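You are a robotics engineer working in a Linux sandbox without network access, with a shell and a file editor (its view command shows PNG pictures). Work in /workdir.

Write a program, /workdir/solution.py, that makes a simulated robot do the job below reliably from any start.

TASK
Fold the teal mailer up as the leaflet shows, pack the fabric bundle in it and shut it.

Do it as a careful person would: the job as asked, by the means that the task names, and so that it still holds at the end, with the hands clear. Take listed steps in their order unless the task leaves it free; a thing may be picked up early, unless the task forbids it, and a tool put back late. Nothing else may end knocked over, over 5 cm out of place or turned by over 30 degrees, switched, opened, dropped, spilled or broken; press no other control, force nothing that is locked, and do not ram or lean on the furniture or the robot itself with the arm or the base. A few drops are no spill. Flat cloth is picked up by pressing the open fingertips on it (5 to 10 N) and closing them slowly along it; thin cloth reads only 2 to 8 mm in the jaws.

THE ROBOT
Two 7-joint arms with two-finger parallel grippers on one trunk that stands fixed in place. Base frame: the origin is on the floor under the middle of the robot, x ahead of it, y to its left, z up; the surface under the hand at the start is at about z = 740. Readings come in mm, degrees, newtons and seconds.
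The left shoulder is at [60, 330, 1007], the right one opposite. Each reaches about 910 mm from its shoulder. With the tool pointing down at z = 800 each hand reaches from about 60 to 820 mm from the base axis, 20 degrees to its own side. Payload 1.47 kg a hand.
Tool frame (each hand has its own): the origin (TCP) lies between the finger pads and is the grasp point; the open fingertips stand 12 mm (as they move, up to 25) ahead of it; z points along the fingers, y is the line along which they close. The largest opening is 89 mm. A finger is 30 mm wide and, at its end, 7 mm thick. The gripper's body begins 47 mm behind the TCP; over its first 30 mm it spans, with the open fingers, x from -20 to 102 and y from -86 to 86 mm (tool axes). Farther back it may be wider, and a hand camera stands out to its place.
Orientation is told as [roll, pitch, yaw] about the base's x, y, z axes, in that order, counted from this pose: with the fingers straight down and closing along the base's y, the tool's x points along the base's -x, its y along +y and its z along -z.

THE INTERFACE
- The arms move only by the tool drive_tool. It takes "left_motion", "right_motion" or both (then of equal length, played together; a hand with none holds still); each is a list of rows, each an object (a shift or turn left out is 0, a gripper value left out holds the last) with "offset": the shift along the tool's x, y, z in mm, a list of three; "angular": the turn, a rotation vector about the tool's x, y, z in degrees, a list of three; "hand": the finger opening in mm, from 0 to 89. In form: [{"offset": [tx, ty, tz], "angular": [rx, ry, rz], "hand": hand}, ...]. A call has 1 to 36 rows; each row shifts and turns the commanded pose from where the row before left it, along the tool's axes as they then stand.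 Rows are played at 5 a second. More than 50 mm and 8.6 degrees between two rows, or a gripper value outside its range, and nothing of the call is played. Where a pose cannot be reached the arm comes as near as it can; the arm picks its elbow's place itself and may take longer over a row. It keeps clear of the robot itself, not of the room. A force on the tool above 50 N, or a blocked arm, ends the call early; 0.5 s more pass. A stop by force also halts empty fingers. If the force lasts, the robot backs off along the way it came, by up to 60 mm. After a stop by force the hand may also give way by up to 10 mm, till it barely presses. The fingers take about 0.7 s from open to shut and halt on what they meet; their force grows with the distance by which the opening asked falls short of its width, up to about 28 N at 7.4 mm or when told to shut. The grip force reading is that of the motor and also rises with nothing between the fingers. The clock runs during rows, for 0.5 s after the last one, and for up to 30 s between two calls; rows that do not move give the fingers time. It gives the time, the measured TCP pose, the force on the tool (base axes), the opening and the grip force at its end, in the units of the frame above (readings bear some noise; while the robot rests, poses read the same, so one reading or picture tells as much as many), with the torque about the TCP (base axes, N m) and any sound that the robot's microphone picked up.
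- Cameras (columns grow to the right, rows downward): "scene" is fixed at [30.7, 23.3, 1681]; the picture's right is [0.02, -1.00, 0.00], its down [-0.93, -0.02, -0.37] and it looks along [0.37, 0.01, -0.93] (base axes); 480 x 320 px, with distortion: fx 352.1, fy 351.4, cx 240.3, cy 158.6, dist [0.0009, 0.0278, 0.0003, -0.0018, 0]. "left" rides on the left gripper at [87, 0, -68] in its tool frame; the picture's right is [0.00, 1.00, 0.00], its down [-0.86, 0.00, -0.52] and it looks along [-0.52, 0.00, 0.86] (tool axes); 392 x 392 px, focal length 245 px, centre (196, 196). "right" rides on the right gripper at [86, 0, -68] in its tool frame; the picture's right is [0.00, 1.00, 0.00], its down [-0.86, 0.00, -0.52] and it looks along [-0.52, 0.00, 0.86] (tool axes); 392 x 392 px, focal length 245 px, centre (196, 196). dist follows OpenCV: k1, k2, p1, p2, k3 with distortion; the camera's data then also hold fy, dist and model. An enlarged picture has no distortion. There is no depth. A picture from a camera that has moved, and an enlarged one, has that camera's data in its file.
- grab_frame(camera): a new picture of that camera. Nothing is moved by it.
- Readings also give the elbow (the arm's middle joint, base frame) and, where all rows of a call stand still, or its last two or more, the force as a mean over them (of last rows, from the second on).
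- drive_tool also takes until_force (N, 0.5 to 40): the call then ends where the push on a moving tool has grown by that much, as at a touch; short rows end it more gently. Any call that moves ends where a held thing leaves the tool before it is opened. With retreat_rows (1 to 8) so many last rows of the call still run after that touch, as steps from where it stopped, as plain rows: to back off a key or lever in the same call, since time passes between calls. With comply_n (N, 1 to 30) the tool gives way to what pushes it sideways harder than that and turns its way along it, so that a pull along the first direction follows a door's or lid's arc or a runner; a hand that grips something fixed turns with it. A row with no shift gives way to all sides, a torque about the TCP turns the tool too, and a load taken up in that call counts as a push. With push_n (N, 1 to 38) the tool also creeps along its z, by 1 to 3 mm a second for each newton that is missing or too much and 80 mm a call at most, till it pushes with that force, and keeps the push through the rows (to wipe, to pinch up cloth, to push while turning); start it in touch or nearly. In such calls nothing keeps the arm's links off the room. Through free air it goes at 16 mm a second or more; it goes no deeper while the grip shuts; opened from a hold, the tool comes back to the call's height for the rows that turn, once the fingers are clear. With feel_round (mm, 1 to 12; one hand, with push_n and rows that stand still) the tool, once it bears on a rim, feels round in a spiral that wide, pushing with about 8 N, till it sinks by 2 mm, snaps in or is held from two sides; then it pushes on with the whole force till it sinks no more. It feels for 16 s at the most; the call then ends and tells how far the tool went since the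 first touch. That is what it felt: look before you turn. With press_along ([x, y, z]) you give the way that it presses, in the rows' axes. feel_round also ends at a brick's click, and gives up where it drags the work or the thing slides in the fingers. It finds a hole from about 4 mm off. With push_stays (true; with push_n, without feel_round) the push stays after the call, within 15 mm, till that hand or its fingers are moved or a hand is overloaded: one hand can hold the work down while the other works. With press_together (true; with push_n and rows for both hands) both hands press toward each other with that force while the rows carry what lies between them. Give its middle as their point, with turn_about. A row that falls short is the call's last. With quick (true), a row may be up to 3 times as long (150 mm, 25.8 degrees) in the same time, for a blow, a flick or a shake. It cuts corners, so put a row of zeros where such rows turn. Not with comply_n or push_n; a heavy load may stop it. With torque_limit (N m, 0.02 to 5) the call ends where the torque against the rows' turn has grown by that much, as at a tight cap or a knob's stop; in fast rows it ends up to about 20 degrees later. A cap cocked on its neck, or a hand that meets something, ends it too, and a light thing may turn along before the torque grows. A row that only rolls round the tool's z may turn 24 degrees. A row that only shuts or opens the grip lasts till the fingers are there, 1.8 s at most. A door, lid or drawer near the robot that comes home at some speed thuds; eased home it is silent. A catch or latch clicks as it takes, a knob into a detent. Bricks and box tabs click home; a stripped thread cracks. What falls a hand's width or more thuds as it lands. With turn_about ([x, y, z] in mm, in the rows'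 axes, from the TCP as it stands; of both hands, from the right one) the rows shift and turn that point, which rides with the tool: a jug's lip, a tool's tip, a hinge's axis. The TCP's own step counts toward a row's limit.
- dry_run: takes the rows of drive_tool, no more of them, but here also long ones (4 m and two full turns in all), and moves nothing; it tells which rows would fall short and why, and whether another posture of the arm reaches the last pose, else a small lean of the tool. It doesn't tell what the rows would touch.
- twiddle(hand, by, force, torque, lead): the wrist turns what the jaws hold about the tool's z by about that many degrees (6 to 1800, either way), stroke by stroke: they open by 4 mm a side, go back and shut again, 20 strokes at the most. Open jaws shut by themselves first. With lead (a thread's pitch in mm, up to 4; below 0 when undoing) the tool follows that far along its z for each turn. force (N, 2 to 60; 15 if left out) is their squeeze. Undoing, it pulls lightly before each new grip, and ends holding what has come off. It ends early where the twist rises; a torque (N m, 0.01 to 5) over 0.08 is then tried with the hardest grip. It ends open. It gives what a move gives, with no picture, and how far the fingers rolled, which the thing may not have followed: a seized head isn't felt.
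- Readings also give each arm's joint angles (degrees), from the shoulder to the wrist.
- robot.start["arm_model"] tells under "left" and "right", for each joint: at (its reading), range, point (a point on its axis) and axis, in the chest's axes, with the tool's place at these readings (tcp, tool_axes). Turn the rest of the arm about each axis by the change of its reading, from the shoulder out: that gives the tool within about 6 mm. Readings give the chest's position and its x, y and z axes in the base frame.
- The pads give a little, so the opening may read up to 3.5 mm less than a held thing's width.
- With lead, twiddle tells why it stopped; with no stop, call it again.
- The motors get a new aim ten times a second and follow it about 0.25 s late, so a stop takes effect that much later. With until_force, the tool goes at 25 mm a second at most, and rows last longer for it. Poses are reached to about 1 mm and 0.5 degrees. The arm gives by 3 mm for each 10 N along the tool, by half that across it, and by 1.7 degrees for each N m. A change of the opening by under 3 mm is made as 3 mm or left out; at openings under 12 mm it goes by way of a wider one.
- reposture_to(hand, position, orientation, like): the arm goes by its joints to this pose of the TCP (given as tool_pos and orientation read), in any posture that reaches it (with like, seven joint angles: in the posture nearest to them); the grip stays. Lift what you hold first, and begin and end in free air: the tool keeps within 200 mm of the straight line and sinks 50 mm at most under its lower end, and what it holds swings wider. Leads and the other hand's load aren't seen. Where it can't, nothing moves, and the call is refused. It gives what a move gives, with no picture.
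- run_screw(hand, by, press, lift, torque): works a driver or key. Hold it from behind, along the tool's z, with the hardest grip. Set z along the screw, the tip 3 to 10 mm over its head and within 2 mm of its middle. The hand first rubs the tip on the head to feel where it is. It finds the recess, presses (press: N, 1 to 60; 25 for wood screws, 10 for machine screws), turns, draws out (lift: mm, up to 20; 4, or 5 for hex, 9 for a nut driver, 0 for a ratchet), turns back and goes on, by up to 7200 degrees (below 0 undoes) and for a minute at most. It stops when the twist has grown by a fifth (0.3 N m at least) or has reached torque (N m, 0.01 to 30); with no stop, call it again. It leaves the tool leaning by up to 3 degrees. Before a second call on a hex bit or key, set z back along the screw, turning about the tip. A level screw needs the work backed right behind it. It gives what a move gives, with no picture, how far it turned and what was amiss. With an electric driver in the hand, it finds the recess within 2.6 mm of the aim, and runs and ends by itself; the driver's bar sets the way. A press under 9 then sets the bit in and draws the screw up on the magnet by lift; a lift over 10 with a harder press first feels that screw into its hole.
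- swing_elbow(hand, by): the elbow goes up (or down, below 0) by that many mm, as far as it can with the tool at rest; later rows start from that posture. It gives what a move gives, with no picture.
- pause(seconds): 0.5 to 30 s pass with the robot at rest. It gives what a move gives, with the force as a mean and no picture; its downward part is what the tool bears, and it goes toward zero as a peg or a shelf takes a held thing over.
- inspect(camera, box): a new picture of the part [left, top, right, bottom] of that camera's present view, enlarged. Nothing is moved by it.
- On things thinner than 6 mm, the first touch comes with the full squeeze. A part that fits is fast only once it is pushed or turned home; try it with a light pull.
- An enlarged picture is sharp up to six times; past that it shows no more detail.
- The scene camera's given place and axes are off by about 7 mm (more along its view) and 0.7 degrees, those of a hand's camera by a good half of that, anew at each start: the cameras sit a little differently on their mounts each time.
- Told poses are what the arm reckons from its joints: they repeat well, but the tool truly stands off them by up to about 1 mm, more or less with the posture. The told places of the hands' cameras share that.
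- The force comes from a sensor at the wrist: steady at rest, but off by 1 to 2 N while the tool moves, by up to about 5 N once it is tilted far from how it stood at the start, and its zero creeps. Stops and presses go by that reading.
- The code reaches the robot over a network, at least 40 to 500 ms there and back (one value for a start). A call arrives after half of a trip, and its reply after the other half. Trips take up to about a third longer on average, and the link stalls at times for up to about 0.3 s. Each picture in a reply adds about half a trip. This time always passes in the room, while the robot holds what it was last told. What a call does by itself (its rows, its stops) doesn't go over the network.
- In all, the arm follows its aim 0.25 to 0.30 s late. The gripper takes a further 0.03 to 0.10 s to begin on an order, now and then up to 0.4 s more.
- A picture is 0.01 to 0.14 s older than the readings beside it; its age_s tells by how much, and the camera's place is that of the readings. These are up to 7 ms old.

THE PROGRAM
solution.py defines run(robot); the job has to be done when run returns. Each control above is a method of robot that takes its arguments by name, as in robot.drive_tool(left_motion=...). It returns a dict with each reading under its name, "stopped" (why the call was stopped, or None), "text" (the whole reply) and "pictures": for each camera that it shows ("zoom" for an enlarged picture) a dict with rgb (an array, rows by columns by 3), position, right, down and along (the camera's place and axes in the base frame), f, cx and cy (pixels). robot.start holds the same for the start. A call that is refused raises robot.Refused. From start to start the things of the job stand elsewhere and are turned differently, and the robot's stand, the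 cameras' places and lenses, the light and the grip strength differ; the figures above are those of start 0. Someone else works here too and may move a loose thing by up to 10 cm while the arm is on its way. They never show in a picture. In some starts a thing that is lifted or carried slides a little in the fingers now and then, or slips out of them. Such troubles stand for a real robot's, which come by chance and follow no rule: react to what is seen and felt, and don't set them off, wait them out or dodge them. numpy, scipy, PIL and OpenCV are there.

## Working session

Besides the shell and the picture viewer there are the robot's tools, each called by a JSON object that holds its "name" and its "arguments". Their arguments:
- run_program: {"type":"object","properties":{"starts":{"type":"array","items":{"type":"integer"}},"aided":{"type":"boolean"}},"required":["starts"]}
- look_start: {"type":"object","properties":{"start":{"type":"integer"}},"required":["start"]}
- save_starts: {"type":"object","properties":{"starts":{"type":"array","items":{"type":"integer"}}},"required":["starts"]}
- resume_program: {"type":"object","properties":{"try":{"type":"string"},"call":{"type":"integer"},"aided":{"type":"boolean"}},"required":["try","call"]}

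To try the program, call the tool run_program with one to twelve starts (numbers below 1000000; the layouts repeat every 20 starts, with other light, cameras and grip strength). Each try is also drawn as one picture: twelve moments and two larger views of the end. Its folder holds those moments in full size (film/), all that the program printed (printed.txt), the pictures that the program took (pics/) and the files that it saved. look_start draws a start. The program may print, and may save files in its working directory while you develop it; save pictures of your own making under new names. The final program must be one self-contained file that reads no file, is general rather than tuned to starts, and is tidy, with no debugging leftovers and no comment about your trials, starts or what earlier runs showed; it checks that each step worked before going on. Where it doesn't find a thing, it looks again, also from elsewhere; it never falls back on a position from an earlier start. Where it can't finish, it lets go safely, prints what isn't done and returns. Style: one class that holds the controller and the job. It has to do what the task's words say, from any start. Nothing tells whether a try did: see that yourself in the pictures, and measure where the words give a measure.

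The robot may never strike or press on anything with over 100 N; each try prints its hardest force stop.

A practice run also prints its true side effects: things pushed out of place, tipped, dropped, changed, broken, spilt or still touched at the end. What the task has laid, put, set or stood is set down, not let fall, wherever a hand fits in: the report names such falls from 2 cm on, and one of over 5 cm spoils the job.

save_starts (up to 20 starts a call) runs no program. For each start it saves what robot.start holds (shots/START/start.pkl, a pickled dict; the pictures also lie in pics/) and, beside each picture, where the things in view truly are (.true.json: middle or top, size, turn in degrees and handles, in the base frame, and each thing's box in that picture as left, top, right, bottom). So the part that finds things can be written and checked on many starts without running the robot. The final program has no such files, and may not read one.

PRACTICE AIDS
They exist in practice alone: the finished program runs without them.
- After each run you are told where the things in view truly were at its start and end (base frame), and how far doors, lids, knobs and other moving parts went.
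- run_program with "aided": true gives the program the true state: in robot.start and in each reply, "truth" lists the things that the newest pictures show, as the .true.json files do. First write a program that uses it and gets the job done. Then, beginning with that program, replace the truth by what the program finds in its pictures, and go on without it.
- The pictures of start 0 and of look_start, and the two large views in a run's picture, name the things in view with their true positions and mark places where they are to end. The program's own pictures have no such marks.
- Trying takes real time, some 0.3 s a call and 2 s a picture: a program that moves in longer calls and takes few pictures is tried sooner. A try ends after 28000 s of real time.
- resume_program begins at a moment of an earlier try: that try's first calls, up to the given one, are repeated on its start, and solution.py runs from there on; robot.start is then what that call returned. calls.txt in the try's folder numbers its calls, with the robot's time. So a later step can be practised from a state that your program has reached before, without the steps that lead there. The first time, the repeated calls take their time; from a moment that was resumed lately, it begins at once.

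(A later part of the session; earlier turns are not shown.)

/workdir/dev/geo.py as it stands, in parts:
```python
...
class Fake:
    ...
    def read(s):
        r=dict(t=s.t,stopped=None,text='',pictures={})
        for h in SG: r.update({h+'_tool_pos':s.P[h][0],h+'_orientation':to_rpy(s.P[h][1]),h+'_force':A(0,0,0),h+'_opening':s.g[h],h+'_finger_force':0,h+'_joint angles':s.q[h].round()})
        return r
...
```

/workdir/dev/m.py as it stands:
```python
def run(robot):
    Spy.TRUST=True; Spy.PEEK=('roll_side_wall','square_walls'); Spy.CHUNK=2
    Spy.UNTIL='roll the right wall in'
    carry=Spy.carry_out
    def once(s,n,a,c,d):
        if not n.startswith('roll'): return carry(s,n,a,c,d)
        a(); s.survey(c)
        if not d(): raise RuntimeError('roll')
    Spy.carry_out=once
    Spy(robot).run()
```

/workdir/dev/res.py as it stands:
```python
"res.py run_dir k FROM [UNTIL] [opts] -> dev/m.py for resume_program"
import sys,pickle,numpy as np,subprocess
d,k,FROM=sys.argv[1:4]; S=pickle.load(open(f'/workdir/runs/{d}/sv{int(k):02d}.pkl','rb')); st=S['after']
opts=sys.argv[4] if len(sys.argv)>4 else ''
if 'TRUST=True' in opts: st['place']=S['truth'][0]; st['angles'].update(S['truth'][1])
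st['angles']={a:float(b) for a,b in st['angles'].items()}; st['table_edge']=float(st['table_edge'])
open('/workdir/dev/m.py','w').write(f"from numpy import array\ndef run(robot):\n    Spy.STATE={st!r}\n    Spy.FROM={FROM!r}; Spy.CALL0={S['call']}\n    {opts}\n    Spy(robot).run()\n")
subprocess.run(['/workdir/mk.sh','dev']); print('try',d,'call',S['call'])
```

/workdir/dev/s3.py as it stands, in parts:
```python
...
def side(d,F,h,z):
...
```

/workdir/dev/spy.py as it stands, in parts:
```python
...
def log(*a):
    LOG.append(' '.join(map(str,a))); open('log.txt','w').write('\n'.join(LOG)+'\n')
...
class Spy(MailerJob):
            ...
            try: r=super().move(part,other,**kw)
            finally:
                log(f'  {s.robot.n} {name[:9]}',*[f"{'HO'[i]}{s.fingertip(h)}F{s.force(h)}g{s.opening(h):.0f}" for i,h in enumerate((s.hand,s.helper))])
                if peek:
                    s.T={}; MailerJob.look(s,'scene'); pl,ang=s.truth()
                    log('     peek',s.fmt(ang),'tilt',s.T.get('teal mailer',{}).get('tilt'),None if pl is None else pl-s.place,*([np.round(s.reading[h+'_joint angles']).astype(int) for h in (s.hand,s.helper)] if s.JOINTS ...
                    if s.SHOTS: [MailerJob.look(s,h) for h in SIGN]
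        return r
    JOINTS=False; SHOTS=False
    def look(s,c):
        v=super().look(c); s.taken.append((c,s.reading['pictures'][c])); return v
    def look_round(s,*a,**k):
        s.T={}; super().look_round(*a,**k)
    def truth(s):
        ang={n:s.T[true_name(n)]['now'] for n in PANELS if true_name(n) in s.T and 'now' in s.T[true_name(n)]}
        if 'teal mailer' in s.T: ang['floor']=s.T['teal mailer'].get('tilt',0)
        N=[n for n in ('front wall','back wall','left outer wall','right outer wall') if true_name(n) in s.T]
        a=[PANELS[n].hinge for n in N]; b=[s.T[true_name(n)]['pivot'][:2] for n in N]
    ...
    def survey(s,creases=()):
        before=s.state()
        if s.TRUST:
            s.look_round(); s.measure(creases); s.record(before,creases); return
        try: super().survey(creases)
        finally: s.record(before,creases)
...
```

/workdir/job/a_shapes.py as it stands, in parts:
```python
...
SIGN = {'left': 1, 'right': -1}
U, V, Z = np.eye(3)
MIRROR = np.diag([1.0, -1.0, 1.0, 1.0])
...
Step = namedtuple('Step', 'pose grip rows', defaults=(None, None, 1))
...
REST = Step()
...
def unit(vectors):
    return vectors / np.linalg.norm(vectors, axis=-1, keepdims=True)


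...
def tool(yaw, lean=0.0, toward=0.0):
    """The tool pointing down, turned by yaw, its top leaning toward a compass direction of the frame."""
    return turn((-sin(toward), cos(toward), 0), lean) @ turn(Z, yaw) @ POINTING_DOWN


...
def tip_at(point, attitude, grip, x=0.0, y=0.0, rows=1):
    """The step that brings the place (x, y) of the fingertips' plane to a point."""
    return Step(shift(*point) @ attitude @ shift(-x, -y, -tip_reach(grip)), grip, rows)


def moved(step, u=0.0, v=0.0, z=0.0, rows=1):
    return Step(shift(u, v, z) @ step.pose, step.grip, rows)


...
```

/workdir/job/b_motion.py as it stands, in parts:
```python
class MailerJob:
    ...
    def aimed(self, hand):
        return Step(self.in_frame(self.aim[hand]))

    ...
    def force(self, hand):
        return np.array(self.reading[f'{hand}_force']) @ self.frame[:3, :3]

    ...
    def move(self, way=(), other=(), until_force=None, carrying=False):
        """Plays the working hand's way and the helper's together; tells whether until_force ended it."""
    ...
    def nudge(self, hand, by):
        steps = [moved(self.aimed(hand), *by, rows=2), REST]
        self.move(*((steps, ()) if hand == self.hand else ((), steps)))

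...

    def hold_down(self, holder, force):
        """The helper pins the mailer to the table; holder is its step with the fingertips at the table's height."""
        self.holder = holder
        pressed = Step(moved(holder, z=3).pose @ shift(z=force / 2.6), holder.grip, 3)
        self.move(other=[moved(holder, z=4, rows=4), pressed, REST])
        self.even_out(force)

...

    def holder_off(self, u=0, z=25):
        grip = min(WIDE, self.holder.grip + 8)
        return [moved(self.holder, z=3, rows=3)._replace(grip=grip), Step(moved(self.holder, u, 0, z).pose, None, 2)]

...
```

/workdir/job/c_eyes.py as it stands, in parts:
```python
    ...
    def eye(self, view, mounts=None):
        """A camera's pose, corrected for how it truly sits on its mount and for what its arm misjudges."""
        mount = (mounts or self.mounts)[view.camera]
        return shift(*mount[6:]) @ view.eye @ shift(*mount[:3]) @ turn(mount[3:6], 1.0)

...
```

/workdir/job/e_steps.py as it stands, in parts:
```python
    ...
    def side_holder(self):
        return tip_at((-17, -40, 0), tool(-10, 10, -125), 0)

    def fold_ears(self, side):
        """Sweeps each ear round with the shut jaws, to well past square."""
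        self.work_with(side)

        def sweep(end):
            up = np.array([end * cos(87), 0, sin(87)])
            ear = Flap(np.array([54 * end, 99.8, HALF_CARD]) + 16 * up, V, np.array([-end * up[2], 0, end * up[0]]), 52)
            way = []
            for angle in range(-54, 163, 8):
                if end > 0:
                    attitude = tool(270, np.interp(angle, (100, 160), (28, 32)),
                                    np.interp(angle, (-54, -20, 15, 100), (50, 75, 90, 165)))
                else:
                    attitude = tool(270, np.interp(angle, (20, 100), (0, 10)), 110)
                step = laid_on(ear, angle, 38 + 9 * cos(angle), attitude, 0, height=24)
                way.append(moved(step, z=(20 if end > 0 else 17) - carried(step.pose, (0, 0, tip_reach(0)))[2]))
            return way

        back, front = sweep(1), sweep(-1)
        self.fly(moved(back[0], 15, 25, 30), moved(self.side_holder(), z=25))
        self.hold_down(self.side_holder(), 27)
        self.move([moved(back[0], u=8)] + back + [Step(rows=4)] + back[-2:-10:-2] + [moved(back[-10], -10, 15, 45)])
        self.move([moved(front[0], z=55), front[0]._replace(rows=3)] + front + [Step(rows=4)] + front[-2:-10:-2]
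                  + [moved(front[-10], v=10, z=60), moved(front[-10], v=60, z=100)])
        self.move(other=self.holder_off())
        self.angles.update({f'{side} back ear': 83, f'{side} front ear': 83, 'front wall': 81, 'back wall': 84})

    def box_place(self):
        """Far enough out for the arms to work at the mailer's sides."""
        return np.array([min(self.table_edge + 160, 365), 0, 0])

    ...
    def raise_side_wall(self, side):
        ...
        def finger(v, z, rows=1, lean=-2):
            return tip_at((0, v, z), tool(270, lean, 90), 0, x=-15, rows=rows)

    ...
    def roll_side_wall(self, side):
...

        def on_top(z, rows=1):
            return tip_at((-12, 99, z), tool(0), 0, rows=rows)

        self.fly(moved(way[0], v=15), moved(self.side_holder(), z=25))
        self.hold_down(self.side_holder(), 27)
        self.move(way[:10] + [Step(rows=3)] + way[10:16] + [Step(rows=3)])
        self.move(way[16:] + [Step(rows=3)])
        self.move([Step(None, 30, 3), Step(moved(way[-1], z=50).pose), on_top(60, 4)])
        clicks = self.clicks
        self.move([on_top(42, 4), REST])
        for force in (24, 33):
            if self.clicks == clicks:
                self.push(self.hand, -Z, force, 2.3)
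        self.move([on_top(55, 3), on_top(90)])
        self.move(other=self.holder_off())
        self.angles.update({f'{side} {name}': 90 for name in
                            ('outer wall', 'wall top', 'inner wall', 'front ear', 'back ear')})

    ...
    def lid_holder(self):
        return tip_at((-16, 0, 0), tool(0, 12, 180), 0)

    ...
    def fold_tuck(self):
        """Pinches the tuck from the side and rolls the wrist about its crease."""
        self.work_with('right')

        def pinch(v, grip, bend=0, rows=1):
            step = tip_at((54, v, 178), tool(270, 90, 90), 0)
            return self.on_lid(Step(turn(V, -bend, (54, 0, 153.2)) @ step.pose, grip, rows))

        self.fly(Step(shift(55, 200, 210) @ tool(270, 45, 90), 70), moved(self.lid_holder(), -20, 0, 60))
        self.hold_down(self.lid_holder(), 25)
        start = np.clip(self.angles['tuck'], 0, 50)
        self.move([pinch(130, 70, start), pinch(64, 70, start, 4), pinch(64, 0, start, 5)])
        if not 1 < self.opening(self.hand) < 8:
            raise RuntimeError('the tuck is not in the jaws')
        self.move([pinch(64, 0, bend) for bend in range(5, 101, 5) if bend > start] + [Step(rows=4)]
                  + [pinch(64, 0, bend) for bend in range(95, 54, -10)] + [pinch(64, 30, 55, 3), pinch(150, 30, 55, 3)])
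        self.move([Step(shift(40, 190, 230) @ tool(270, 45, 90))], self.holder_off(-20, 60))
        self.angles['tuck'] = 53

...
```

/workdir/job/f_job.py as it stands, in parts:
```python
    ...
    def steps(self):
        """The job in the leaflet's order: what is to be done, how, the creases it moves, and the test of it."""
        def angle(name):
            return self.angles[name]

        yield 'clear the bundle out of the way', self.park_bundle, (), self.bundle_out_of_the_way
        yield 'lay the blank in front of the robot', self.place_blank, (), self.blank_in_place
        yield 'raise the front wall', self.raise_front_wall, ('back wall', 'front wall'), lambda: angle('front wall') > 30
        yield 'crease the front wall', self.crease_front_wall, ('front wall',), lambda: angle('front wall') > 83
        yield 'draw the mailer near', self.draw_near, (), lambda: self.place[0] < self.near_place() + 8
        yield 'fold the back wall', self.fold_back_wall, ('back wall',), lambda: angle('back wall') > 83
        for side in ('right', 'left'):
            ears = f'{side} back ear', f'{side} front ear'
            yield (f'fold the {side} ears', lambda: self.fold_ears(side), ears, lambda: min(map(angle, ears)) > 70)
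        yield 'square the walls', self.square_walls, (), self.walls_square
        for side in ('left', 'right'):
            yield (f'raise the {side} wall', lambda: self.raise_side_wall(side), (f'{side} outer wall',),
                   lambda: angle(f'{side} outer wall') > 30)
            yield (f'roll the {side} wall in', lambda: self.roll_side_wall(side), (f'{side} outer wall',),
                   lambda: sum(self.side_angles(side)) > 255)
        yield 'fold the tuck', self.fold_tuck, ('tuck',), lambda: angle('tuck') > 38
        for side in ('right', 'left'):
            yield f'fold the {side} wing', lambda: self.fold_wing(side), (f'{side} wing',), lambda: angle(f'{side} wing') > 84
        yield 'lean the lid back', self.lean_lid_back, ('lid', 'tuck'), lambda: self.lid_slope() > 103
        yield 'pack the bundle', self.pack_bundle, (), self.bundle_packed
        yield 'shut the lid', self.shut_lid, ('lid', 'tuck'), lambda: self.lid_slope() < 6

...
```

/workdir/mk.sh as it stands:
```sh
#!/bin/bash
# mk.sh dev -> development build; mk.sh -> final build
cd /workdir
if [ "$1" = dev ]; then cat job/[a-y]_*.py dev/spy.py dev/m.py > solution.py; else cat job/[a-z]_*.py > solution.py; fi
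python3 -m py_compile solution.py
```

{"name": "run_program", "arguments": {"starts": [2,0,12], "aided": true}}

```text
start 2: the program ran to its end; ended at 482 s after 228 calls; force stops 0; side effects: none; picture: runs/057_start2/film.png
truly, at the start (base frame, mm): teal mailer middle [419.0, 33.0, 741.0], turned 11.0 degrees; fabric bundle middle [565.0, -135.0, 755.0], turned -44.0 degrees; teal mailer inside top [418.0, 37.0, 743.0], turned 11.0 degrees; teal mailer back wall middle [404.0, 109.0, 741.0], turned to -0.0 degrees (shut 90.0, open 0.0); teal mailer lid middle [389.0, 184.0, 741.0], turned to -0.0 degrees (shut 90.0, open 0.0); teal mailer right back ear middle [525.0, 132.0, 741.0], turned to 0.0 degrees (shut 90.0, open 0.0); teal mailer right lid wing middle [495.0, 207.0, 741.0], turned to 0.0 degrees (shut 90.0, open 0.0); teal mailer right outer wall middle [543.0, 58.0, 741.0], turned to 0.0 degrees (shut 90.0, open 0.0); teal mailer right wall top middle [570.0, 64.0, 741.0], turned to 0.0 degrees (shut 90.0, open 0.0); teal mailer tuck flap middle [375.0, 255.0, 741.0], turned to -0.0 degrees (shut 90.0, open 0.0); teal mailer right inner wall middle [596.0, 69.0, 741.0], turned to 0.0 degrees (shut 90.0, open 0.0); teal mailer left lid wing middle [282.0, 164.0, 741.0], turned to 0.0 degrees (shut 90.0, open 0.0); teal mailer left back ear middle [283.0, 84.0, 741.0], turned to 0.0 degrees (shut 90.0, open 0.0); teal mailer front wall middle [434.0, -42.0, 741.0], turned to 0.0 degrees (shut 90.0, open 0.0); teal mailer right front ear middle [555.0, -17.0, 741.0], turned to -0.0 degrees (shut 90.0, open 0.0); teal mailer left outer wall middle [294.0, 8.0, 741.0], turned to -0.0 degrees (shut 90.0, open 0.0)
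truly, at the end (base frame, mm): teal mailer middle [368.0, 0.0, 741.0], turned -91.0 degrees; fabric bundle middle [520.0, -255.0, 755.0], turned -44.0 degrees; teal mailer inside top [372.0, -1.0, 743.0], turned -91.0 degrees; teal mailer tuck flap middle [432.0, -1.0, 913.0], turned to 0.9 degrees (shut 90.0, open 0.0); teal mailer right lid wing middle [427.0, -110.0, 842.0], turned to 0.1 degrees (shut 90.0, open 0.0); teal mailer left lid wing middle [429.0, 108.0, 842.0], turned to 0.1 degrees (shut 90.0, open 0.0); teal mailer left inner wall middle [369.0, 109.0, 793.0], turned to 61.9 degrees (shut 90.0, open 0.0); teal mailer left wall top middle [369.0, 131.0, 782.0], turned to 46.5 degrees (shut 90.0, open 0.0); teal mailer lid middle [428.0, -1.0, 841.0], turned to 0.9 degrees (shut 90.0, open 0.0); teal mailer right front ear middle [335.0, -104.0, 765.0], turned to 80.9 degrees (shut 90.0, open 0.0); teal mailer left front ear middle [337.0, 102.0, 765.0], turned to 83.6 degrees (shut 90.0, open 0.0); teal mailer left outer wall middle [369.0, 117.0, 760.0], turned to 51.7 degrees (shut 90.0, open 0.0); teal mailer right back ear middle [400.0, -105.0, 765.0], turned to 80.5 degrees (shut 90.0, open 0.0); teal mailer left back ear middle [402.0, 102.0, 765.0], turned to 83.4 degrees (shut 90.0, open 0.0); teal mailer right outer wall middle [367.0, -127.0, 742.0], turned to 0.1 degrees (shut 90.0, open 0.0); teal mailer front wall middle [313.0, 0.0, 765.0], turned to 86.0 degrees (shut 90.0, open 0.0)
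truly, parts that move: teal mailer back wall turns from 90 (shut) to 0 (open) degrees: -0 at the start, -0 to 157.6 on the way, 86 at the end; teal mailer lid turns from 90 (shut) to 0 (open) degrees: -0 at the start, -0.4 to 5.6 on the way, 0.9 at the end; teal mailer right back ear turns from 90 (shut) to 0 (open) degrees: 0 at the start, -57.3 to 119 on the way, 80.5 at the end; teal mailer right lid wing turns from 90 (shut) to 0 (open) degrees: 0 at the start, 0 to 0.2 on the way, 0.1 at the end; teal mailer right outer wall turns from 90 (shut) to 0 (open) degrees: 0 at the start, -0.7 to 2 on the way, 0.1 at the end; teal mailer right wall top turns from 90 (shut) to 0 (open) degrees: 0 at the start, -0.5 to 0.1 on the way, 0.1 at the end; teal mailer tuck flap turns from 90 (shut) to 0 (open) degrees: -0 at the start, -0 to 1.2 on the way, 0.9 at the end; teal mailer right inner wall turns from 90 (shut) to 0 (open) degrees: 0 at the start, 0 to 0.6 on the way, 0.5 at the end
Not done: roll the left wall in, and all that follows it (roll).

start 0: the program ran to its end; ended at 338 s after 133 calls; force stops 0; side effects: none; picture: runs/057_start0/film.png
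truly, at the start (base frame, mm): teal mailer middle [299.0, 100.0, 741.0], turned -92.0 degrees; fabric bundle middle [391.0, -175.0, 755.0], turned -163.0 degrees; teal mailer inside top [303.0, 100.0, 743.0], turned -92.0 degrees; teal mailer left back ear middle [380.0, 220.0, 741.0], turned to 0.0 degrees (shut 90.0, open 0.0); teal mailer left lid wing middle [458.0, 202.0, 741.0], turned to 0.0 degrees (shut 90.0, open 0.0); teal mailer left wall top middle [305.0, 254.0, 741.0], turned to 0.0 degrees (shut 90.0, open 0.0); teal mailer left outer wall middle [304.0, 227.0, 741.0], turned to 0.0 degrees (shut 90.0, open 0.0); teal mailer left inner wall middle [306.0, 280.0, 741.0], turned to 0.0 degrees (shut 90.0, open 0.0); teal mailer back wall middle [376.0, 97.0, 741.0], turned to -0.0 degrees (shut 90.0, open 0.0); teal mailer lid middle [452.0, 94.0, 741.0], turned to -0.0 degrees (shut 90.0, open 0.0); teal mailer left front ear middle [227.0, 226.0, 741.0], turned to -0.0 degrees (shut 90.0, open 0.0); leaflet middle [744.0, 90.0, 873.0], turned -95.0 degrees; teal mailer right lid wing middle [449.0, -15.0, 741.0], turned to 0.0 degrees (shut 90.0, open 0.0); teal mailer tuck flap middle [524.0, 91.0, 741.0], turned to -0.0 degrees (shut 90.0, open 0.0); teal mailer front wall middle [221.0, 103.0, 741.0], turned to 0.0 degrees (shut 90.0, open 0.0); teal mailer right back ear middle [370.0, -26.0, 741.0], turned to 0.0 degrees (shut 90.0, open 0.0)
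truly, at the end (base frame, mm): teal mailer middle [299.0, 2.0, 741.0], turned -89.0 degrees; fabric bundle middle [520.0, -254.0, 755.0], turned -163.0 degrees; teal mailer inside top [303.0, 2.0, 743.0], turned -89.0 degrees; teal mailer left lid wing middle [360.0, 111.0, 842.0], turned to 0.1 degrees (shut 90.0, open 0.0); teal mailer left back ear middle [330.0, 105.0, 766.0], turned to 81.7 degrees (shut 90.0, open 0.0); teal mailer left outer wall middle [297.0, 129.0, 742.0], turned to 0.1 degrees (shut 90.0, open 0.0); teal mailer left wall top middle [296.0, 155.0, 742.0], turned to 0.0 degrees (shut 90.0, open 0.0); teal mailer left front ear middle [227.0, 120.0, 762.0], turned to -32.6 degrees (shut 90.0, open 0.0); teal mailer left inner wall middle [296.0, 182.0, 742.0], turned to 0.0 degrees (shut 90.0, open 0.0); teal mailer tuck flap middle [367.0, 2.0, 913.0], turned to 1.1 degrees (shut 90.0, open 0.0); teal mailer lid middle [361.0, 3.0, 841.0], turned to 0.9 degrees (shut 90.0, open 0.0); teal mailer right lid wing middle [363.0, -106.0, 842.0], turned to 0.1 degrees (shut 90.0, open 0.0); teal mailer front wall middle [241.0, 1.0, 765.0], turned to 81.2 degrees (shut 90.0, open 0.0); teal mailer back wall middle [355.0, 2.0, 765.0], turned to 84.5 degrees (shut 90.0, open 0.0); teal mailer right front ear middle [266.0, -102.0, 767.0], turned to 83.3 degrees (shut 90.0, open 0.0); teal mailer right back ear middle [333.0, -101.0, 766.0], turned to 82.8 degrees (shut 90.0, open 0.0)
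truly, parts that move: teal mailer left back ear turns from 90 (shut) to 0 (open) degrees: 0 at the start, -71.1 to 120.6 on the way, 81.7 at the end; teal mailer left lid wing turns from 90 (shut) to 0 (open) degrees: 0 at the start, 0 to 0.1 on the way, 0.1 at the end; teal mailer left wall top turns from 90 (shut) to 0 (open) degrees: 0 at the start, 0 to 0.1 on the way, 0 at the end; teal mailer left outer wall turns from 90 (shut) to 0 (open) degrees: 0 at the start, 0 to 1.7 on the way, 0.1 at the end; teal mailer left inner wall turns from 90 (shut) to 0 (open) degrees: 0 at the start, 0 to 0 on the way, 0 at the end; teal mailer back wall turns from 90 (shut) to 0 (open) degrees: -0 at the start, -0 to 161 on the way, 84.5 at the end; teal mailer lid turns from 90 (shut) to 0 (open) degrees: -0 at the start, -7.6 to 5.6 on the way, 0.9 at the end; teal mailer left front ear turns from 90 (shut) to 0 (open) degrees: -0 at the start, -67.4 to -0 on the way, -32.6 at the end
Trouble while trying to fold the left ears: a pose is out of reach
The left hand did not come free: a pose is out of reach
The left hand did not come free: a pose is out of reach
Not done: fold the left ears, and all that follows it (a pose is out of reach).

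start 12: the program ran to its end; ended at 465 s after 186 calls; force stops 1, the hardest at 50 N; side effects: none; picture: runs/057_start12/film.png
truly, at the start (base frame, mm): teal mailer middle [353.0, 68.0, 741.0], turned -62.0 degrees; fabric bundle middle [438.0, -305.0, 755.0], turned -49.0 degrees; teal mailer inside top [356.0, 70.0, 743.0], turned -62.0 degrees; teal mailer lid middle [488.0, 139.0, 741.0], turned to -0.0 degrees (shut 90.0, open 0.0); teal mailer back wall middle [421.0, 104.0, 741.0], turned to -0.0 degrees (shut 90.0, open 0.0); teal mailer left lid wing middle [439.0, 236.0, 741.0], turned to 0.0 degrees (shut 90.0, open 0.0); teal mailer left back ear middle [363.0, 212.0, 741.0], turned to 0.0 degrees (shut 90.0, open 0.0); teal mailer tuck flap middle [553.0, 173.0, 741.0], turned to -0.0 degrees (shut 90.0, open 0.0); teal mailer left outer wall middle [294.0, 180.0, 741.0], turned to 0.0 degrees (shut 90.0, open 0.0); teal mailer left wall top middle [281.0, 204.0, 741.0], turned to 0.0 degrees (shut 90.0, open 0.0); teal mailer right lid wing middle [540.0, 44.0, 741.0], turned to 0.0 degrees (shut 90.0, open 0.0); teal mailer left inner wall middle [269.0, 227.0, 741.0], turned to 0.0 degrees (shut 90.0, open 0.0); teal mailer right back ear middle [477.0, -6.0, 741.0], turned to 0.0 degrees (shut 90.0, open 0.0); teal mailer front wall middle [284.0, 32.0, 741.0], turned to 0.0 degrees (shut 90.0, open 0.0); teal mailer left front ear middle [228.0, 142.0, 741.0], turned to -0.0 degrees (shut 90.0, open 0.0); teal mailer right inner wall middle [436.0, -92.0, 741.0], turned to 0.0 degrees (shut 90.0, open 0.0)
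truly, at the end (base frame, mm): teal mailer middle [368.0, 3.0, 741.0], turned -90.0 degrees; fabric bundle middle [520.0, -254.0, 755.0], turned -49.0 degrees; teal mailer inside top [372.0, 3.0, 743.0], turned -90.0 degrees; teal mailer right front ear middle [336.0, -100.0, 765.0], turned to 82.4 degrees (shut 90.0, open 0.0); teal mailer lid middle [425.0, 3.0, 841.0], turned to 0.9 degrees (shut 90.0, open 0.0); teal mailer right lid wing middle [426.0, -106.0, 842.0], turned to 0.1 degrees (shut 90.0, open 0.0); teal mailer front wall middle [313.0, 3.0, 765.0], turned to 87.3 degrees (shut 90.0, open 0.0); teal mailer right back ear middle [400.0, -100.0, 765.0], turned to 81.8 degrees (shut 90.0, open 0.0); teal mailer tuck flap middle [427.0, 3.0, 913.0], turned to 1.0 degrees (shut 90.0, open 0.0); teal mailer back wall middle [423.0, 3.0, 765.0], turned to 87.7 degrees (shut 90.0, open 0.0); teal mailer left inner wall middle [368.0, 154.0, 800.0], turned to 17.6 degrees (shut 90.0, open 0.0); teal mailer right outer wall middle [368.0, -124.0, 742.0], turned to 0.1 degrees (shut 90.0, open 0.0); teal mailer right wall top middle [368.0, -151.0, 742.0], turned to 0.0 degrees (shut 90.0, open 0.0); teal mailer left wall top middle [368.0, 143.0, 776.0], turned to 7.2 degrees (shut 90.0, open 0.0); teal mailer left lid wing middle [425.0, 112.0, 842.0], turned to 0.1 degrees (shut 90.0, open 0.0); teal mailer right inner wall middle [368.0, -177.0, 742.0], turned to 0.3 degrees (shut 90.0, open 0.0)
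truly, parts that move: teal mailer lid turns from 90 (shut) to 0 (open) degrees: -0 at the start, -5.1 to 5.5 on the way, 0.9 at the end; teal mailer back wall turns from 90 (shut) to 0 (open) degrees: -0 at the start, -0 to 159.4 on the way, 87.7 at the end; teal mailer left lid wing turns from 90 (shut) to 0 (open) degrees: 0 at the start, 0 to 0.1 on the way, 0.1 at the end; teal mailer left back ear turns from 90 (shut) to 0 (open) degrees: 0 at the start, -63.8 to 124.1 on the way, 83.2 at the end; teal mailer tuck flap turns from 90 (shut) to 0 (open) degrees: -0 at the start, -0 to 1.2 on the way, 1 at the end; teal mailer left outer wall turns from 90 (shut) to 0 (open) degrees: 0 at the start, 0 to 43.5 on the way, 42.9 at the end; teal mailer left wall top turns from 90 (shut) to 0 (open) degrees: 0 at the start, 0 to 19.7 on the way, 7.2 at the end; teal mailer right lid wing turns from 90 (shut) to 0 (open) degrees: 0 at the start, 0 to 0.2 on the way, 0.1 at the end
Not done: roll the left wall in, and all that follows it (stopped in row 8 (right hand): the force on the tool passed its limit at 50 N (the readings are from after the stop); the commanded pose is now the measured one).
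```

```bash
cd /workdir; for s in 2 0 12; do echo == $s; sed -n '/^#9 /,$p' runs/057_start$s/log.txt | grep -E '^#|peek|STOP|!!' | sed 's/RFE=.*tilt/t/' | cut -c1-200; done
```

```text
== 2
#9 call 137 t326 fold the left ears: place [307.1   0.8   0.9] err [-1.5 -0.9  0.1] match 0.92 LFE=84 LBE=80 LWT=-0(-3) RFE=81 RBE=81(+3)
     peek FW=87 BW=92 LFE=84 LBE=80 t 0 [57.9 -0.  -0.9]
     peek FW=87 BW=92 LFE=84 LBE=80 t 0 [57.9 -0.  -0.9]
#10 call 149 t364 square the walls: place [362.8  -0.3   0.3] err [-2.2 -1.3  0.3] match 0.89 FW=87(-5) BW=92 LFE=84(-4) LBE=80 RFE=81(+11) RBE=81 F=0(+3)
#11 call 175 t420 raise the left wall: place [365.9  -2.9  -0.7] err [-0.9 -1.4  0.1] match 0.83 FW=86 L=1(-4) LFE=84 LBE=81 LOW=43 LWT=11 LIW=19(-10) RFE=81(-3) RBE=81
     peek FW=86 BW=84 LFE=84 LBE=82 LOW=50 LWT=11 LIW=19 t 0 [ 1.9  2.9 -0.2]
     peek FW=85 BW=84 LFE=86 LBE=85 LOW=67 LWT=12 LIW=20 t 0 [ 1.9  2.9 -0.2]
     peek FW=85 BW=84 LFE=88 LBE=88 LOW=81 LWT=14 LIW=22 t 0 [ 1.9  2.9 -0.2]
     peek FW=85 BW=84 LFE=90 LBE=90 LOW=90 LWT=20 LIW=31 t 0 [ 1.9  2.9 -0.2]
     peek FW=85 BW=84 LFE=90 LBE=90 LOW=90 LWT=30 LIW=43 t 0 [ 1.9  2.9 -0.2]
     peek FW=85 BW=84 LFE=97 LBE=96 LOW=91 LWT=34 LIW=46 t 0 [ 1.9  2.9 -0.2]
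     peek FW=84 BW=84 LFE=108 LBE=104 LOW=92 LWT=50 LIW=51 t 0 [ 1.9  2.9 -0.2]
  STOP stopped in row 2 (left hand): the held thing left the tool; the commanded pose is now the measured one
     peek FW=84 BW=84 LFE=90 LBE=90 LOW=90 LWT=68 LIW=52 t 0 [ 1.9  2.9 -0.2]
  STOP stopped in row 4 (left hand): the held thing left the tool; the commanded pose is now the measured one
     peek FW=84 BW=84 LFE=90 LBE=90 LOW=90 LWT=78 LIW=51 t 0 [2.1 2.3 0.2]
     peek FW=84 BW=84 LFE=90 LBE=90 LOW=90 LWT=88 LIW=58 t 0 [2.1 2.3 0.2]
     peek FW=84 BW=84 LFE=89 LBE=89 LOW=89 LWT=91 LIW=70 t 0 [2.1 2.3 0.2]
     peek FW=84 BW=84 LFE=89 LBE=89 LOW=89 LWT=75 LIW=95 t 0 [2.1 2.3 0.2]
     peek FW=84 BW=84 LFE=90 LBE=90 LOW=90 LWT=69 LIW=111 t 0 [2.1 2.3 0.2]
     peek FW=84 BW=84 LFE=90 LBE=90 LOW=90 LWT=69 LIW=111 t 0 [2.1 2.3 0.2]
     peek FW=84 BW=84 LFE=84 LBE=82 LOW=52 LWT=48 LIW=62 t 0 [2.1 2.3 0.2]
     peek FW=84 BW=84 LFE=84 LBE=82 LOW=52 LWT=48 LIW=62 t 0 [2.1 2.3 0.2]
     peek FW=84 BW=84 LFE=89 LBE=89 LOW=56 LWT=45 LIW=76 t 0 [2.1 2.5 0.2]
     peek FW=86 BW=86 LFE=84 LBE=83 LOW=52 LWT=46 LIW=62 t 0 [2.1 2.5 0.2]
     peek FW=86 BW=86 LFE=84 LBE=83 LOW=52 LWT=46 LIW=62 t 0 [2.1 2.5 0.2]
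#12 call 228 t481 roll the left wall in: place [367.8  -1.3  -0.5] err [-0.2 -1.  -0. ] match 0.88 FW=86 LFE=84(+8) LBE=83 LOW=52 LWT=46(+35) LIW=62(+28) RFE=81(-4) RBE=80
== 0
== 12
#9 call 145 t351 fold the left ears: place [313.4   1.1   0.1] err [ 0.7 -0.9 -0.2] match 0.93 LFE=83 LBE=83 LWT=0(-3) RFE=82(-3) RBE=82(+5)
     peek FW=90 BW=92 LFE=83 LBE=83 t 0 [51.6  0.7 -0.1]
     peek FW=90 BW=92 LFE=83 LBE=83 t 0 [51.6  0.7 -0.1]
#10 call 157 t387 square the walls: place [363.9   0.3   0. ] err [-1.1 -1.7  0. ] match 0.88 FW=90(-5) BW=92(+3) LFE=83 LBE=83 RFE=82(+3) RBE=82(+3) F=0(+3)
#11 call 180 t441 raise the left wall: place [366.9   1.1  -0.1] err [ 0.9 -1.2 -0.1] match 0.92 L=1(-4) LFE=83(-3) LBE=84 LOW=43 LWT=7(+7) LIW=18(-4) RFE=82(-4) RBE=82
  STOP stopped in row 8 (right hand): the force on the tool passed its limit at 50 N (the readings are from after the stop); th
```

```bash
cd /workdir; sed -n '/^#11 /,$p' runs/057_start12/log.txt | cut -c1-140; sed -n '/^#11 /,$p' runs/057_start2/log.txt | grep -v peek | cut -c1-120 | sed -n '2,24p'; sed -n '/^#8 /,$p' runs/057_start0/log.txt | cut -c1-220; for r in 055_start0 055_start12 055_start2 057_start2 057_start12; do grep hold_down runs/$r/log.txt | grep 'g0$' | sed 's/.* O//' | sed 's/e\[[^]]*\]//' | tr '\n' ' '; echo; done
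```

```text
#11 call 180 t441 raise the left wall: place [366.9   1.1  -0.1] err [ 0.9 -1.2 -0.1] match 0.92 L=1(-4) LFE=83(-3) LBE=84 LOW=43 LWT=7(+7) 
  181 fly H[-37.9 209.  277.5]F[-0.   0.1 -0.1]g89 O[ -63.7 -127.   247.1]F[-0.4  0.3 -0.3]g89
  183 fly H[-20.4 211.3  47.1]F[-0.   0.5 -0.2]g54 O[-16.9 -39.7  24.9]F[-0.1 -0.1 -0.3]g0
  STOP stopped in row 8 (right hand): the force on the tool passed its limit at 50 N (the readings are from after the stop); th
  184 hold_down H[-20.2 211.   47.5]F[ 0.2  0.5 -0.2]g54 O[-14.5 -36.9   4. ]F[-0.7 -1.2  1.8]g0
  185 let_go H[-20.4 239.  125.2]F[-0.1 -0.  -0.2]g68 O[-14.5 -36.8   4. ]F[-0.2 -0.4  1.5]g0
  186 let_go H[-20.5 238.9 125.2]F[-0.2 -0.1  0.1]g68 O[-21.7 -48.9  80.9]F[-0.5  0.3 -0.4]g14
  176 fly H[-38.7 213.  277.1]F[ 0.8 -0.4  0.5]g89 O[ -62.6 -124.2  247.2]F[ 0.3 -0.6 -0.1]g88
  178 fly H[-20.6 210.4  47.5]F[ 0.9 -0.5  0.6]g54 O[-17.2 -40.4  24.9]F[ 0.5 -0.8  0. ]g0
  179 hold_down H[-21.2 210.2  47.1]F[ 0.7 -0.3  0.5]g54 O[-15.4 -38.7   3.5]F[ -6.8 -10.6  29.1]g0
  180 nudge H[-21.1 210.3  47. ]F[ 0.7 -0.4  0.4]g54 O[-15.3 -38.9   3.8]F[-1.8 -1.3 21.1]g0
  181 nudge H[-21.1 210.3  47.1]F[ 0.6 -0.4  0.6]g54 O[-15.3 -38.8   3.8]F[-1.5 -2.  24.6]g0
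  182 roll_side H[-21.9 181.2  56.3]F[ 0.7 -0.4  0.4]g54 O[-15.3 -38.8   3.8]F[-1.5 -1.6 24.2]g0
  184 roll_side H[-20.5 156.4  69.5]F[0.7 0.1 0.3]g54 O[-15.3 -38.8   3.8]F[-1.3 -1.9 24.1]g0
  186 roll_side H[-20.  131.4  74.6]F[0.5 0.3 0.3]g54 O[-15.3 -38.8   3.8]F[-1.5 -1.6 24.1]g0
  188 roll_side H[-18.6 105.1  69.6]F[0.3 0.6 0.9]g54 O[-15.3 -38.8   3.8]F[-1.5 -1.7 24.2]g0
  190 roll_side H[-17.1  86.4  58.1]F[ 0.7 -0.1  2.3]g51 O[-15.3 -38.8   3.8]F[-1.4 -1.8 24.6]g0
  192 roll_side H[-17.2  85.7  53.5]F[1.3 1.5 4.5]g54 O[-15.3 -38.8   3.8]F[-1.2 -1.6 24.9]g0
  194 roll_side H[-16.8  83.7  37.6]F[0.3 5.4 5.3]g55 O[-15.2 -38.8   3.8]F[-1.6 -2.  25.3]g0
  STOP stopped in row 2 (left hand): the held thing left the tool; the commanded pose is now the measured one
  197 roll_side H[-13.7  84.3  26. ]F[-1.7  2.9  2.1]g49 O[-14.9 -38.5   3.9]F[-1.8 -2.6 27.3]g0
  STOP stopped in row 4 (left hand): the held thing left the tool; the commanded pose is now the measured one
  200 roll_side H[-11.1  85.4  22. ]F[0.6 1.8 2.4]g44 O[-15.2 -38.9   3.9]F[-1.8 -2.7 28. ]g0
  202 roll_side H[-9.6 90.6 13.1]F[-0.4  3.6  5.2]g32 O[-15.2 -38.9   3.9]F[-1.7 -2.7 27.8]g0
  204 roll_side H[-9.8 95.6 11.6]F[ 2.   1.7 -1.3]g22 O[-15.2 -38.9   3.9]F[-1.5 -2.8 28.4]g0
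  206 roll_side H[-10.2  99.3  15.1]F[ 0.4  1.  -3.9]g16 O[-15.2 -38.9   3.9]F[-1.7 -2.9 28. ]g0
  208 roll_side H[-10.3 102.3  16.7]F[ 1.9  2.2 -7.8]g9 O[-15.2 -38.8   3.9]F[-1.9 -2.7 28.2]g0
  210 roll_side H[-10.3 102.3  16.7]F[ 1.8  2.1 -7.6]g9 O[-15.2 -38.8   3.9]F[-2.1 -2.7 28.2]g0
  212 roll_side H[ -9.6 101.2  69.3]F[ 0.5 -0.4  0.3]g30 O[-15.2 -38.8   3.9]F[-1.6 -3.2 27.7]g0
  214 roll_side H[-11.9  98.6  59.6]F[ 0.6 -0.4  0.6]g0 O[-15.2 -38.7   3.9]F[-1.5 -2.4 27.6]g0
#8 call 118 t283 fold the right ears: place [299.6   5.9   0.8] err [ 0.3  1.8 -0.1] match 0.87 BW=86 LFE=-33(+3) LWT=0(-3) RFE=83 RBE=83(-3) RWT=-0(-3)
  119 fly H[ 33.7 203.5 277.2]F[ 0.2 -0.3  0. ]g89 O[  28.4 -217.   277.4]F[-0.3  0.   0.5]g89
  122 fly H[120.4 128.5  50.4]F[-0.8  0.   0.1]g0 O[-19.1 -39.6  25.2]F[-0.2  0.2 -0.1]g0
  123 hold_down H[120.2 128.4  50.7]F[-0.8 -0.1  0. ]g0 O[-15.2 -37.7   3.2]F[ -4.9 -11.1  31.6]g0
  124 nudge H[120.3 128.5  50.5]F[-0.7 -0.1  0. ]g0 O[-15.2 -37.7   3.5]F[-0.9  1.  19.3]g0
  125 nudge H[120.3 128.5  50.6]F[-0.8 -0.1  0.1]g0 O[-15.2 -37.6   3.4]F[-1.7 -4.1 27.9]g0
  126 nudge H[120.3 128.5  50.6]F[-0.6  0.   0. ]g0 O[-15.2 -37.7   3.4]F[-2.  -0.7 27. ]g0
  !! left hand out of reach, approached as far as the arm can: row 3 (row 3: joint 1 at its end (1 is at the shoulder); short by 16.0 mm and 1.0 degrees)
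  128 fold_ears H[  9.8 123.7  51.9]F[ 0.2 -0.7 -1.2]g0 O[-15.1 -37.7   3.4]F[-1.9 -0.8 26.4]g0
  !! left hand out of reach, approached as far as the arm can: row 4 (row 4: joint 1, 5 at its end (1 is at the shoulder); short by 13.0 mm and 0.0 degrees)
  129 let_go H[  4.  125.9  62.4]F[ 0.2 -0.8 -1.2]g14 O[-15.1 -37.7   3.4]F[-1.7 -0.5 26.8]g0
  130 let_go H[  3.9 125.8  62.2]F[ 0.2 -0.6 -1.3]g14 O[-26.6 -55.9  70.2]F[-0.3  0.1  0. ]g14
  !! left hand out of reach, approached as far as the arm can: row 1 (row 1: joint 1, 5 at its end (1 is at the shoulder); short by 33.0 mm and 1.0 degrees)
  131 fly H[  2.6 125.5  70.3]F[ 0.4 -0.9 -1.3]g14 O[-26.4 -56.2 105.4]F[-0.4  0.2  0.6]g14
  !! left hand out of reach, approached as far as the arm can: row 3 (row 3: joint 1, 5 at its end (1 is at the shoulder); short by 12.0 mm and 0.0 degrees)
  132 let_go H[  2.5 125.4  71.5]F[ 0.3 -0.8 -1.1]g28 O[-26.4 -56.3 105.1]F[-0.5  0.1  0.5]g14
  133 let_go H[  2.3 125.5  71.4]F[ 0.4 -0.8 -1. ]g28 O[-34.4 -67.4 184.2]F[-0.2  0.   0.3]g28
[-16.2 -38.4   2.8]F[-6.9 -9.9 30.9]g0 [-15.3 -38.7   3. ]F[ -5.4 -11.9  31.8]g0 [-15.7 -38.4   3.3]F[ -5.5 -14.   34.8]g0 [-15.6 -37.3   3.1]F[ -6.  -12.2  33.1]g0 [-15.3 -37.8   3.2]F[ -4.6 -11.3  30.4]g0 [-15.3 -38.5   4.2]F[-0.3 -0.8  2.8]g0 
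[-16.3 -38.1   3.3]F[ -7.2 -10.7  32.3]g0 [-14.9 -36.7   3.2]F[-5.3 -9.5 26.4]g0 [-15.2 -38.4   3.1]F[ -4.4 -11.   29.2]g0 [-15.8 -38.3   3.1]F[ -5.5 -10.3  28.7]g0 [-15.3 -37.9   3.1]F[ -5.8 -11.2  30. ]g0 [-15.4 -37.8   4.1]F[ 0.1 -0.4  1.6]g0 
[-15.6 -38.3   3. ]F[ -6.5 -10.   29.9]g0 [-14.7 -38.6   3.4]F[ -5.5 -12.5  32.2]g0 [-15.4 -38.8   3.7]F[ -5.6 -12.1  31.4]g0 [-16.3 -39.1   3.6]F[ -5.3 -12.7  32.5]g0 [-15.3 -38.    3.8]F[ -5.1 -11.1  30.9]g0 [-15.4 -38.2   3.8]F[-5.1 -9.8 27.1]g0 
[-15.6 -38.8   3.1]F[-5.8 -9.1 27.6]g0 [-16.  -37.9   3.8]F[ -5.7 -12.6  32. ]g0 [-15.6 -38.8   3.7]F[-6.5 -9.  26.8]g0 [-15.4 -38.7   3.5]F[ -6.8 -10.6  29.1]g0 
[-16.1 -38.4   3.1]F[ -8.8 -12.2  35.6]g0 [-15.7 -38.9   3.1]F[ -6.1 -11.1  29.9]g0 [-15.4 -39.3   3.2]F[-7.  -8.3 25.1]g0 [-14.5 -36.9   4. ]F[-0.7 -1.2  1.8]g0 
```

```bash
cd /workdir; python3 - <<'E'
p='job/b_motion.py'; s=open(p).read()
old=s[s.index("    def hold_down("):s.index("    def holder_off(")]
new='''    def deeper(self, force):
        """The shift that adds this much to the helper's press; the arm gives way forward as well as up."""
        inward = unit((SHOULDER * (1, SIGN[self.helper], 1) - self.aim[self.helper][:3, 3]) * (1, 1, 0))
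        return (0.45 * inward @ self.frame[:3, :3] - Z) * force / 2.5

    def hold_down(self, holder, force):
        """The helper pins the mailer to the table; holder is its step with the fingertips at the table's height."""
        self.holder = holder
        self.move(other=[moved(holder, z=5, rows=4), moved(holder, *(3 * Z + self.deeper(0.8 * force)), rows=4), REST])
        self.even_out(force)

    def even_out(self, force):
        """Makes the helper press straight down, so that the mailer has no pull to the side."""
        for _ in range(4):
            felt = self.force(self.helper)
            sideways = felt * (1, 1, 0)
            if abs(felt[2] - force) < 0.12 * force and np.linalg.norm(sideways) < 0.15 * force:
                return
            self.nudge(self.helper, self.deeper(np.clip(force - felt[2], -10, 10)) + sideways / 3)
        if self.force(self.helper)[2] < force / 2:
            raise RuntimeError('the mailer is not held down')

'''
s=s.replace(old,new); open(p,'w').write(s)
p='job/a_shapes.py'; s=open(p).read()
s=s.replace("U, V, Z = np.eye(3)","SHOULDER = np.array([60, 330, 1007])\nU, V, Z = np.eye(3)"); open(p,'w').write(s)
p='job/e_steps.py'; s=open(p).read()
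s=s.replace('''        self.hold_down(self.side_holder(), 27)
        z = self.seat''','''        self.hold_down(self.side_holder(), 23)
        z = self.seat''').replace("self.hold_down(self.side_holder(), 27)","self.hold_down(self.side_holder(), 18)").replace("self.hold_down(self.lid_holder(), 25)","self.hold_down(self.lid_holder(), 18)")
s=s.replace("return tip_at((0, v, z), tool(270, lean, 90), 0, x=-15, rows=rows)","return tip_at((-12, v, z), tool(270, lean, 90), 0, x=-15, rows=rows)")
s=s.replace("min(self.table_edge + 160, 365)","max(self.table_edge + 80, 365)")
s=s.replace('''        self.move([Step(None, 30, 3), Step(moved(way[-1], z=50).pose), on_top(60, 4)])
        clicks = self.clicks
''','''        clicks = self.clicks
        for i in range(7):
            self.move([moved(self.aimed(self.hand), z=-3, rows=2), REST])
            if self.force(self.hand)[2] > 30: break
        self.move([Step(None, 30, 3), Step(moved(way[-1], z=50).pose), on_top(60, 4)])
''')
open(p,'w').write(s)
p='job/f_job.py'; s=open(p).read()
s=s.replace("        for side in ('right', 'left'):\n            ears","        yield 'carry the mailer out', self.square_walls, (), self.walls_square\n        for side in ('right', 'left'):\n            ears")
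open(p,'w').write(s)
p='dev/spy.py'; s=open(p).read()
s=s.replace("    JOINTS=False; SHOTS=False\n","""    JOINTS=False; SHOTS=False; ONCE=()
    def carry_out(s,n,a,c,d):
        if not n.startswith(s.ONCE): return super().carry_out(n,a,c,d)
        a(); s.survey(c)
        if not d(): raise RuntimeError('once')
""")
open(p,'w').write(s)
E
python3 dev/res.py 057_start2 11 'roll the left wall in' "Spy.TRUST=True; Spy.PEEK=('roll_side_wall',); Spy.ONCE='roll'; Spy.UNTIL='roll the right wall in'"
```

```text
try 057_start2 call 175
```

{"name": "resume_program", "arguments": {"try": "057_start2", "call": 175, "aided": true}}

```text
start 2: the program ran to its end; ended at 446 s after 11 calls; force stops 2, the hardest at 50 N; side effects: none; picture: runs/058_start2/film.png
truly, at the start (base frame, mm): teal mailer middle [419.0, 33.0, 741.0], turned 11.0 degrees; fabric bundle middle [565.0, -135.0, 755.0], turned -44.0 degrees; teal mailer inside top [418.0, 37.0, 743.0], turned 11.0 degrees; teal mailer back wall middle [404.0, 109.0, 741.0], turned to -0.0 degrees (shut 90.0, open 0.0); teal mailer lid middle [389.0, 184.0, 741.0], turned to -0.0 degrees (shut 90.0, open 0.0); teal mailer right back ear middle [525.0, 132.0, 741.0], turned to 0.0 degrees (shut 90.0, open 0.0); teal mailer right lid wing middle [495.0, 207.0, 741.0], turned to 0.0 degrees (shut 90.0, open 0.0); teal mailer right outer wall middle [543.0, 58.0, 741.0], turned to 0.0 degrees (shut 90.0, open 0.0); teal mailer right wall top middle [570.0, 64.0, 741.0], turned to 0.0 degrees (shut 90.0, open 0.0); teal mailer tuck flap middle [375.0, 255.0, 741.0], turned to -0.0 degrees (shut 90.0, open 0.0); teal mailer right inner wall middle [596.0, 69.0, 741.0], turned to 0.0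 degrees (shut 90.0, open 0.0); teal mailer left lid wing middle [282.0, 164.0, 741.0], turned to 0.0 degrees (shut 90.0, open 0.0); teal mailer left back ear middle [283.0, 84.0, 741.0], turned to 0.0 degrees (shut 90.0, open 0.0); teal mailer front wall middle [434.0, -42.0, 741.0], turned to 0.0 degrees (shut 90.0, open 0.0); teal mailer right front ear middle [555.0, -17.0, 741.0], turned to -0.0 degrees (shut 90.0, open 0.0); teal mailer left outer wall middle [294.0, 8.0, 741.0], turned to -0.0 degrees (shut 90.0, open 0.0)
truly, at the end (base frame, mm): teal mailer middle [367.0, -3.0, 741.0], turned -90.0 degrees; fabric bundle middle [520.0, -255.0, 755.0], turned -44.0 degrees; teal mailer inside top [371.0, -3.0, 743.0], turned -90.0 degrees; teal mailer left inner wall middle [366.0, 129.0, 807.0], turned to 6.4 degrees (shut 90.0, open 0.0); teal mailer left lid wing middle [429.0, 106.0, 842.0], turned to 0.1 degrees (shut 90.0, open 0.0); teal mailer right front ear middle [335.0, -107.0, 765.0], turned to 80.9 degrees (shut 90.0, open 0.0); teal mailer left wall top middle [366.0, 131.0, 781.0], turned to 39.4 degrees (shut 90.0, open 0.0); teal mailer front wall middle [311.0, -4.0, 765.0], turned to 85.5 degrees (shut 90.0, open 0.0); teal mailer lid middle [430.0, -3.0, 841.0], turned to 0.7 degrees (shut 90.0, open 0.0); teal mailer right lid wing middle [431.0, -112.0, 842.0], turned to 0.1 degrees (shut 90.0, open 0.0); teal mailer right back ear middle [401.0, -107.0, 766.0], turned to 80.5 degrees (shut 90.0, open 0.0); teal mailer left front ear middle [333.0, 98.0, 765.0], turned to 85.9 degrees (shut 90.0, open 0.0); teal mailer left outer wall middle [366.0, 115.0, 759.0], turned to 48.9 degrees (shut 90.0, open 0.0); teal mailer left back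 ear middle [399.0, 100.0, 766.0], turned to 81.3 degrees (shut 90.0, open 0.0); teal mailer back wall middle [423.0, -3.0, 765.0], turned to 84.2 degrees (shut 90.0, open 0.0); teal mailer tuck flap middle [436.0, -3.0, 913.0], turned to 0.9 degrees (shut 90.0, open 0.0)
truly, parts that move: teal mailer back wall turns from 90 (shut) to 0 (open) degrees: -0 at the start, -0 to 157.6 on the way, 84.2 at the end; teal mailer lid turns from 90 (shut) to 0 (open) degrees: -0 at the start, -0.4 to 5.6 on the way, 0.7 at the end; teal mailer right back ear turns from 90 (shut) to 0 (open) degrees: 0 at the start, -57.3 to 119 on the way, 80.5 at the end; teal mailer right lid wing turns from 90 (shut) to 0 (open) degrees: 0 at the start, 0 to 0.2 on the way, 0.1 at the end; teal mailer right outer wall turns from 90 (shut) to 0 (open) degrees: 0 at the start, -0.7 to 2 on the way, 0.5 at the end; teal mailer right wall top turns from 90 (shut) to 0 (open) degrees: 0 at the start, -0.5 to 0.1 on the way, 0.1 at the end; teal mailer tuck flap turns from 90 (shut) to 0 (open) degrees: -0 at the start, -0 to 1.2 on the way, 0.9 at the end; teal mailer right inner wall turns from 90 (shut) to 0 (open) degrees: 0 at the start, 0 to 0.6 on the way, 0.5 at the end
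Not done: roll the left wall in, and all that follows it (stopped in row 17 (right hand): the force on the tool passed its limit at 50 N (the readings are from after the stop); the commanded pose is now the measured one).
```

```bash
cd /workdir; cat > lg.sh <<'E'
#!/bin/bash
# compact log: lg.sh run [from-pattern]
sed -n "/${2:-.}/,\$p" /workdir/runs/$1/log.txt | grep -v -E ' (fly|look_roun|let_go) ' | sed -E 's/ +/ /g; s/\[ /[/g; s/(L|R)(F|B)E=[0-9]+ //g; s/stopped in //; s/ tilt 0//' | cut -c1-${W:-130}
E
chmod +x lg.sh; ./lg.sh 058_start2
```

```text
 181 hold_down H[-20.8 210.5 47.7]F[0.6 -0.6 0.5]g54 O[-16.6 -39.7 4. ]F[-1.3 -2.6 13.7]g0
 182 nudge H[-20.8 210.5 47.7]F[0.6 -0.4 0.5]g54 O[-16.6 -39.6 4. ]F[-1.8 -1.6 17.2]g0
 STOP row 17 (right hand): the force on the tool passed its limit at 50 N (the readings are from after the stop); t
 183 roll_side H[-16.8 87.1 42.3]F[1.9 -1. 1.6]g52 O[-16.4 -39.6 5. ]F[-1.5 0.3 1.7]g0
 peek FW=86 BW=84 LOW=89 LWT=79 LIW=15 [0.1 0.8 1.1]
```

```bash
cd /workdir; python3 dev/res.py 057_start2 11 'roll the left wall in' "Spy.TRUST=True; Spy.PEEK=('roll_side_wall',); Spy.CHUNK=1; Spy.SHOTS=True; Spy.ONCE='roll'; Spy.UNTIL='roll the left wall in'"; grep -v '^truly' runs/058_start2/printed.txt | head -3 | cut -c1-200
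```

```text
try 057_start2 call 175
Not done: roll the left wall in, and all that follows it (stopped in row 17 (right hand): the force on the tool passed its limit at 50 N (the readings are from after the stop); the commanded pose is n
```

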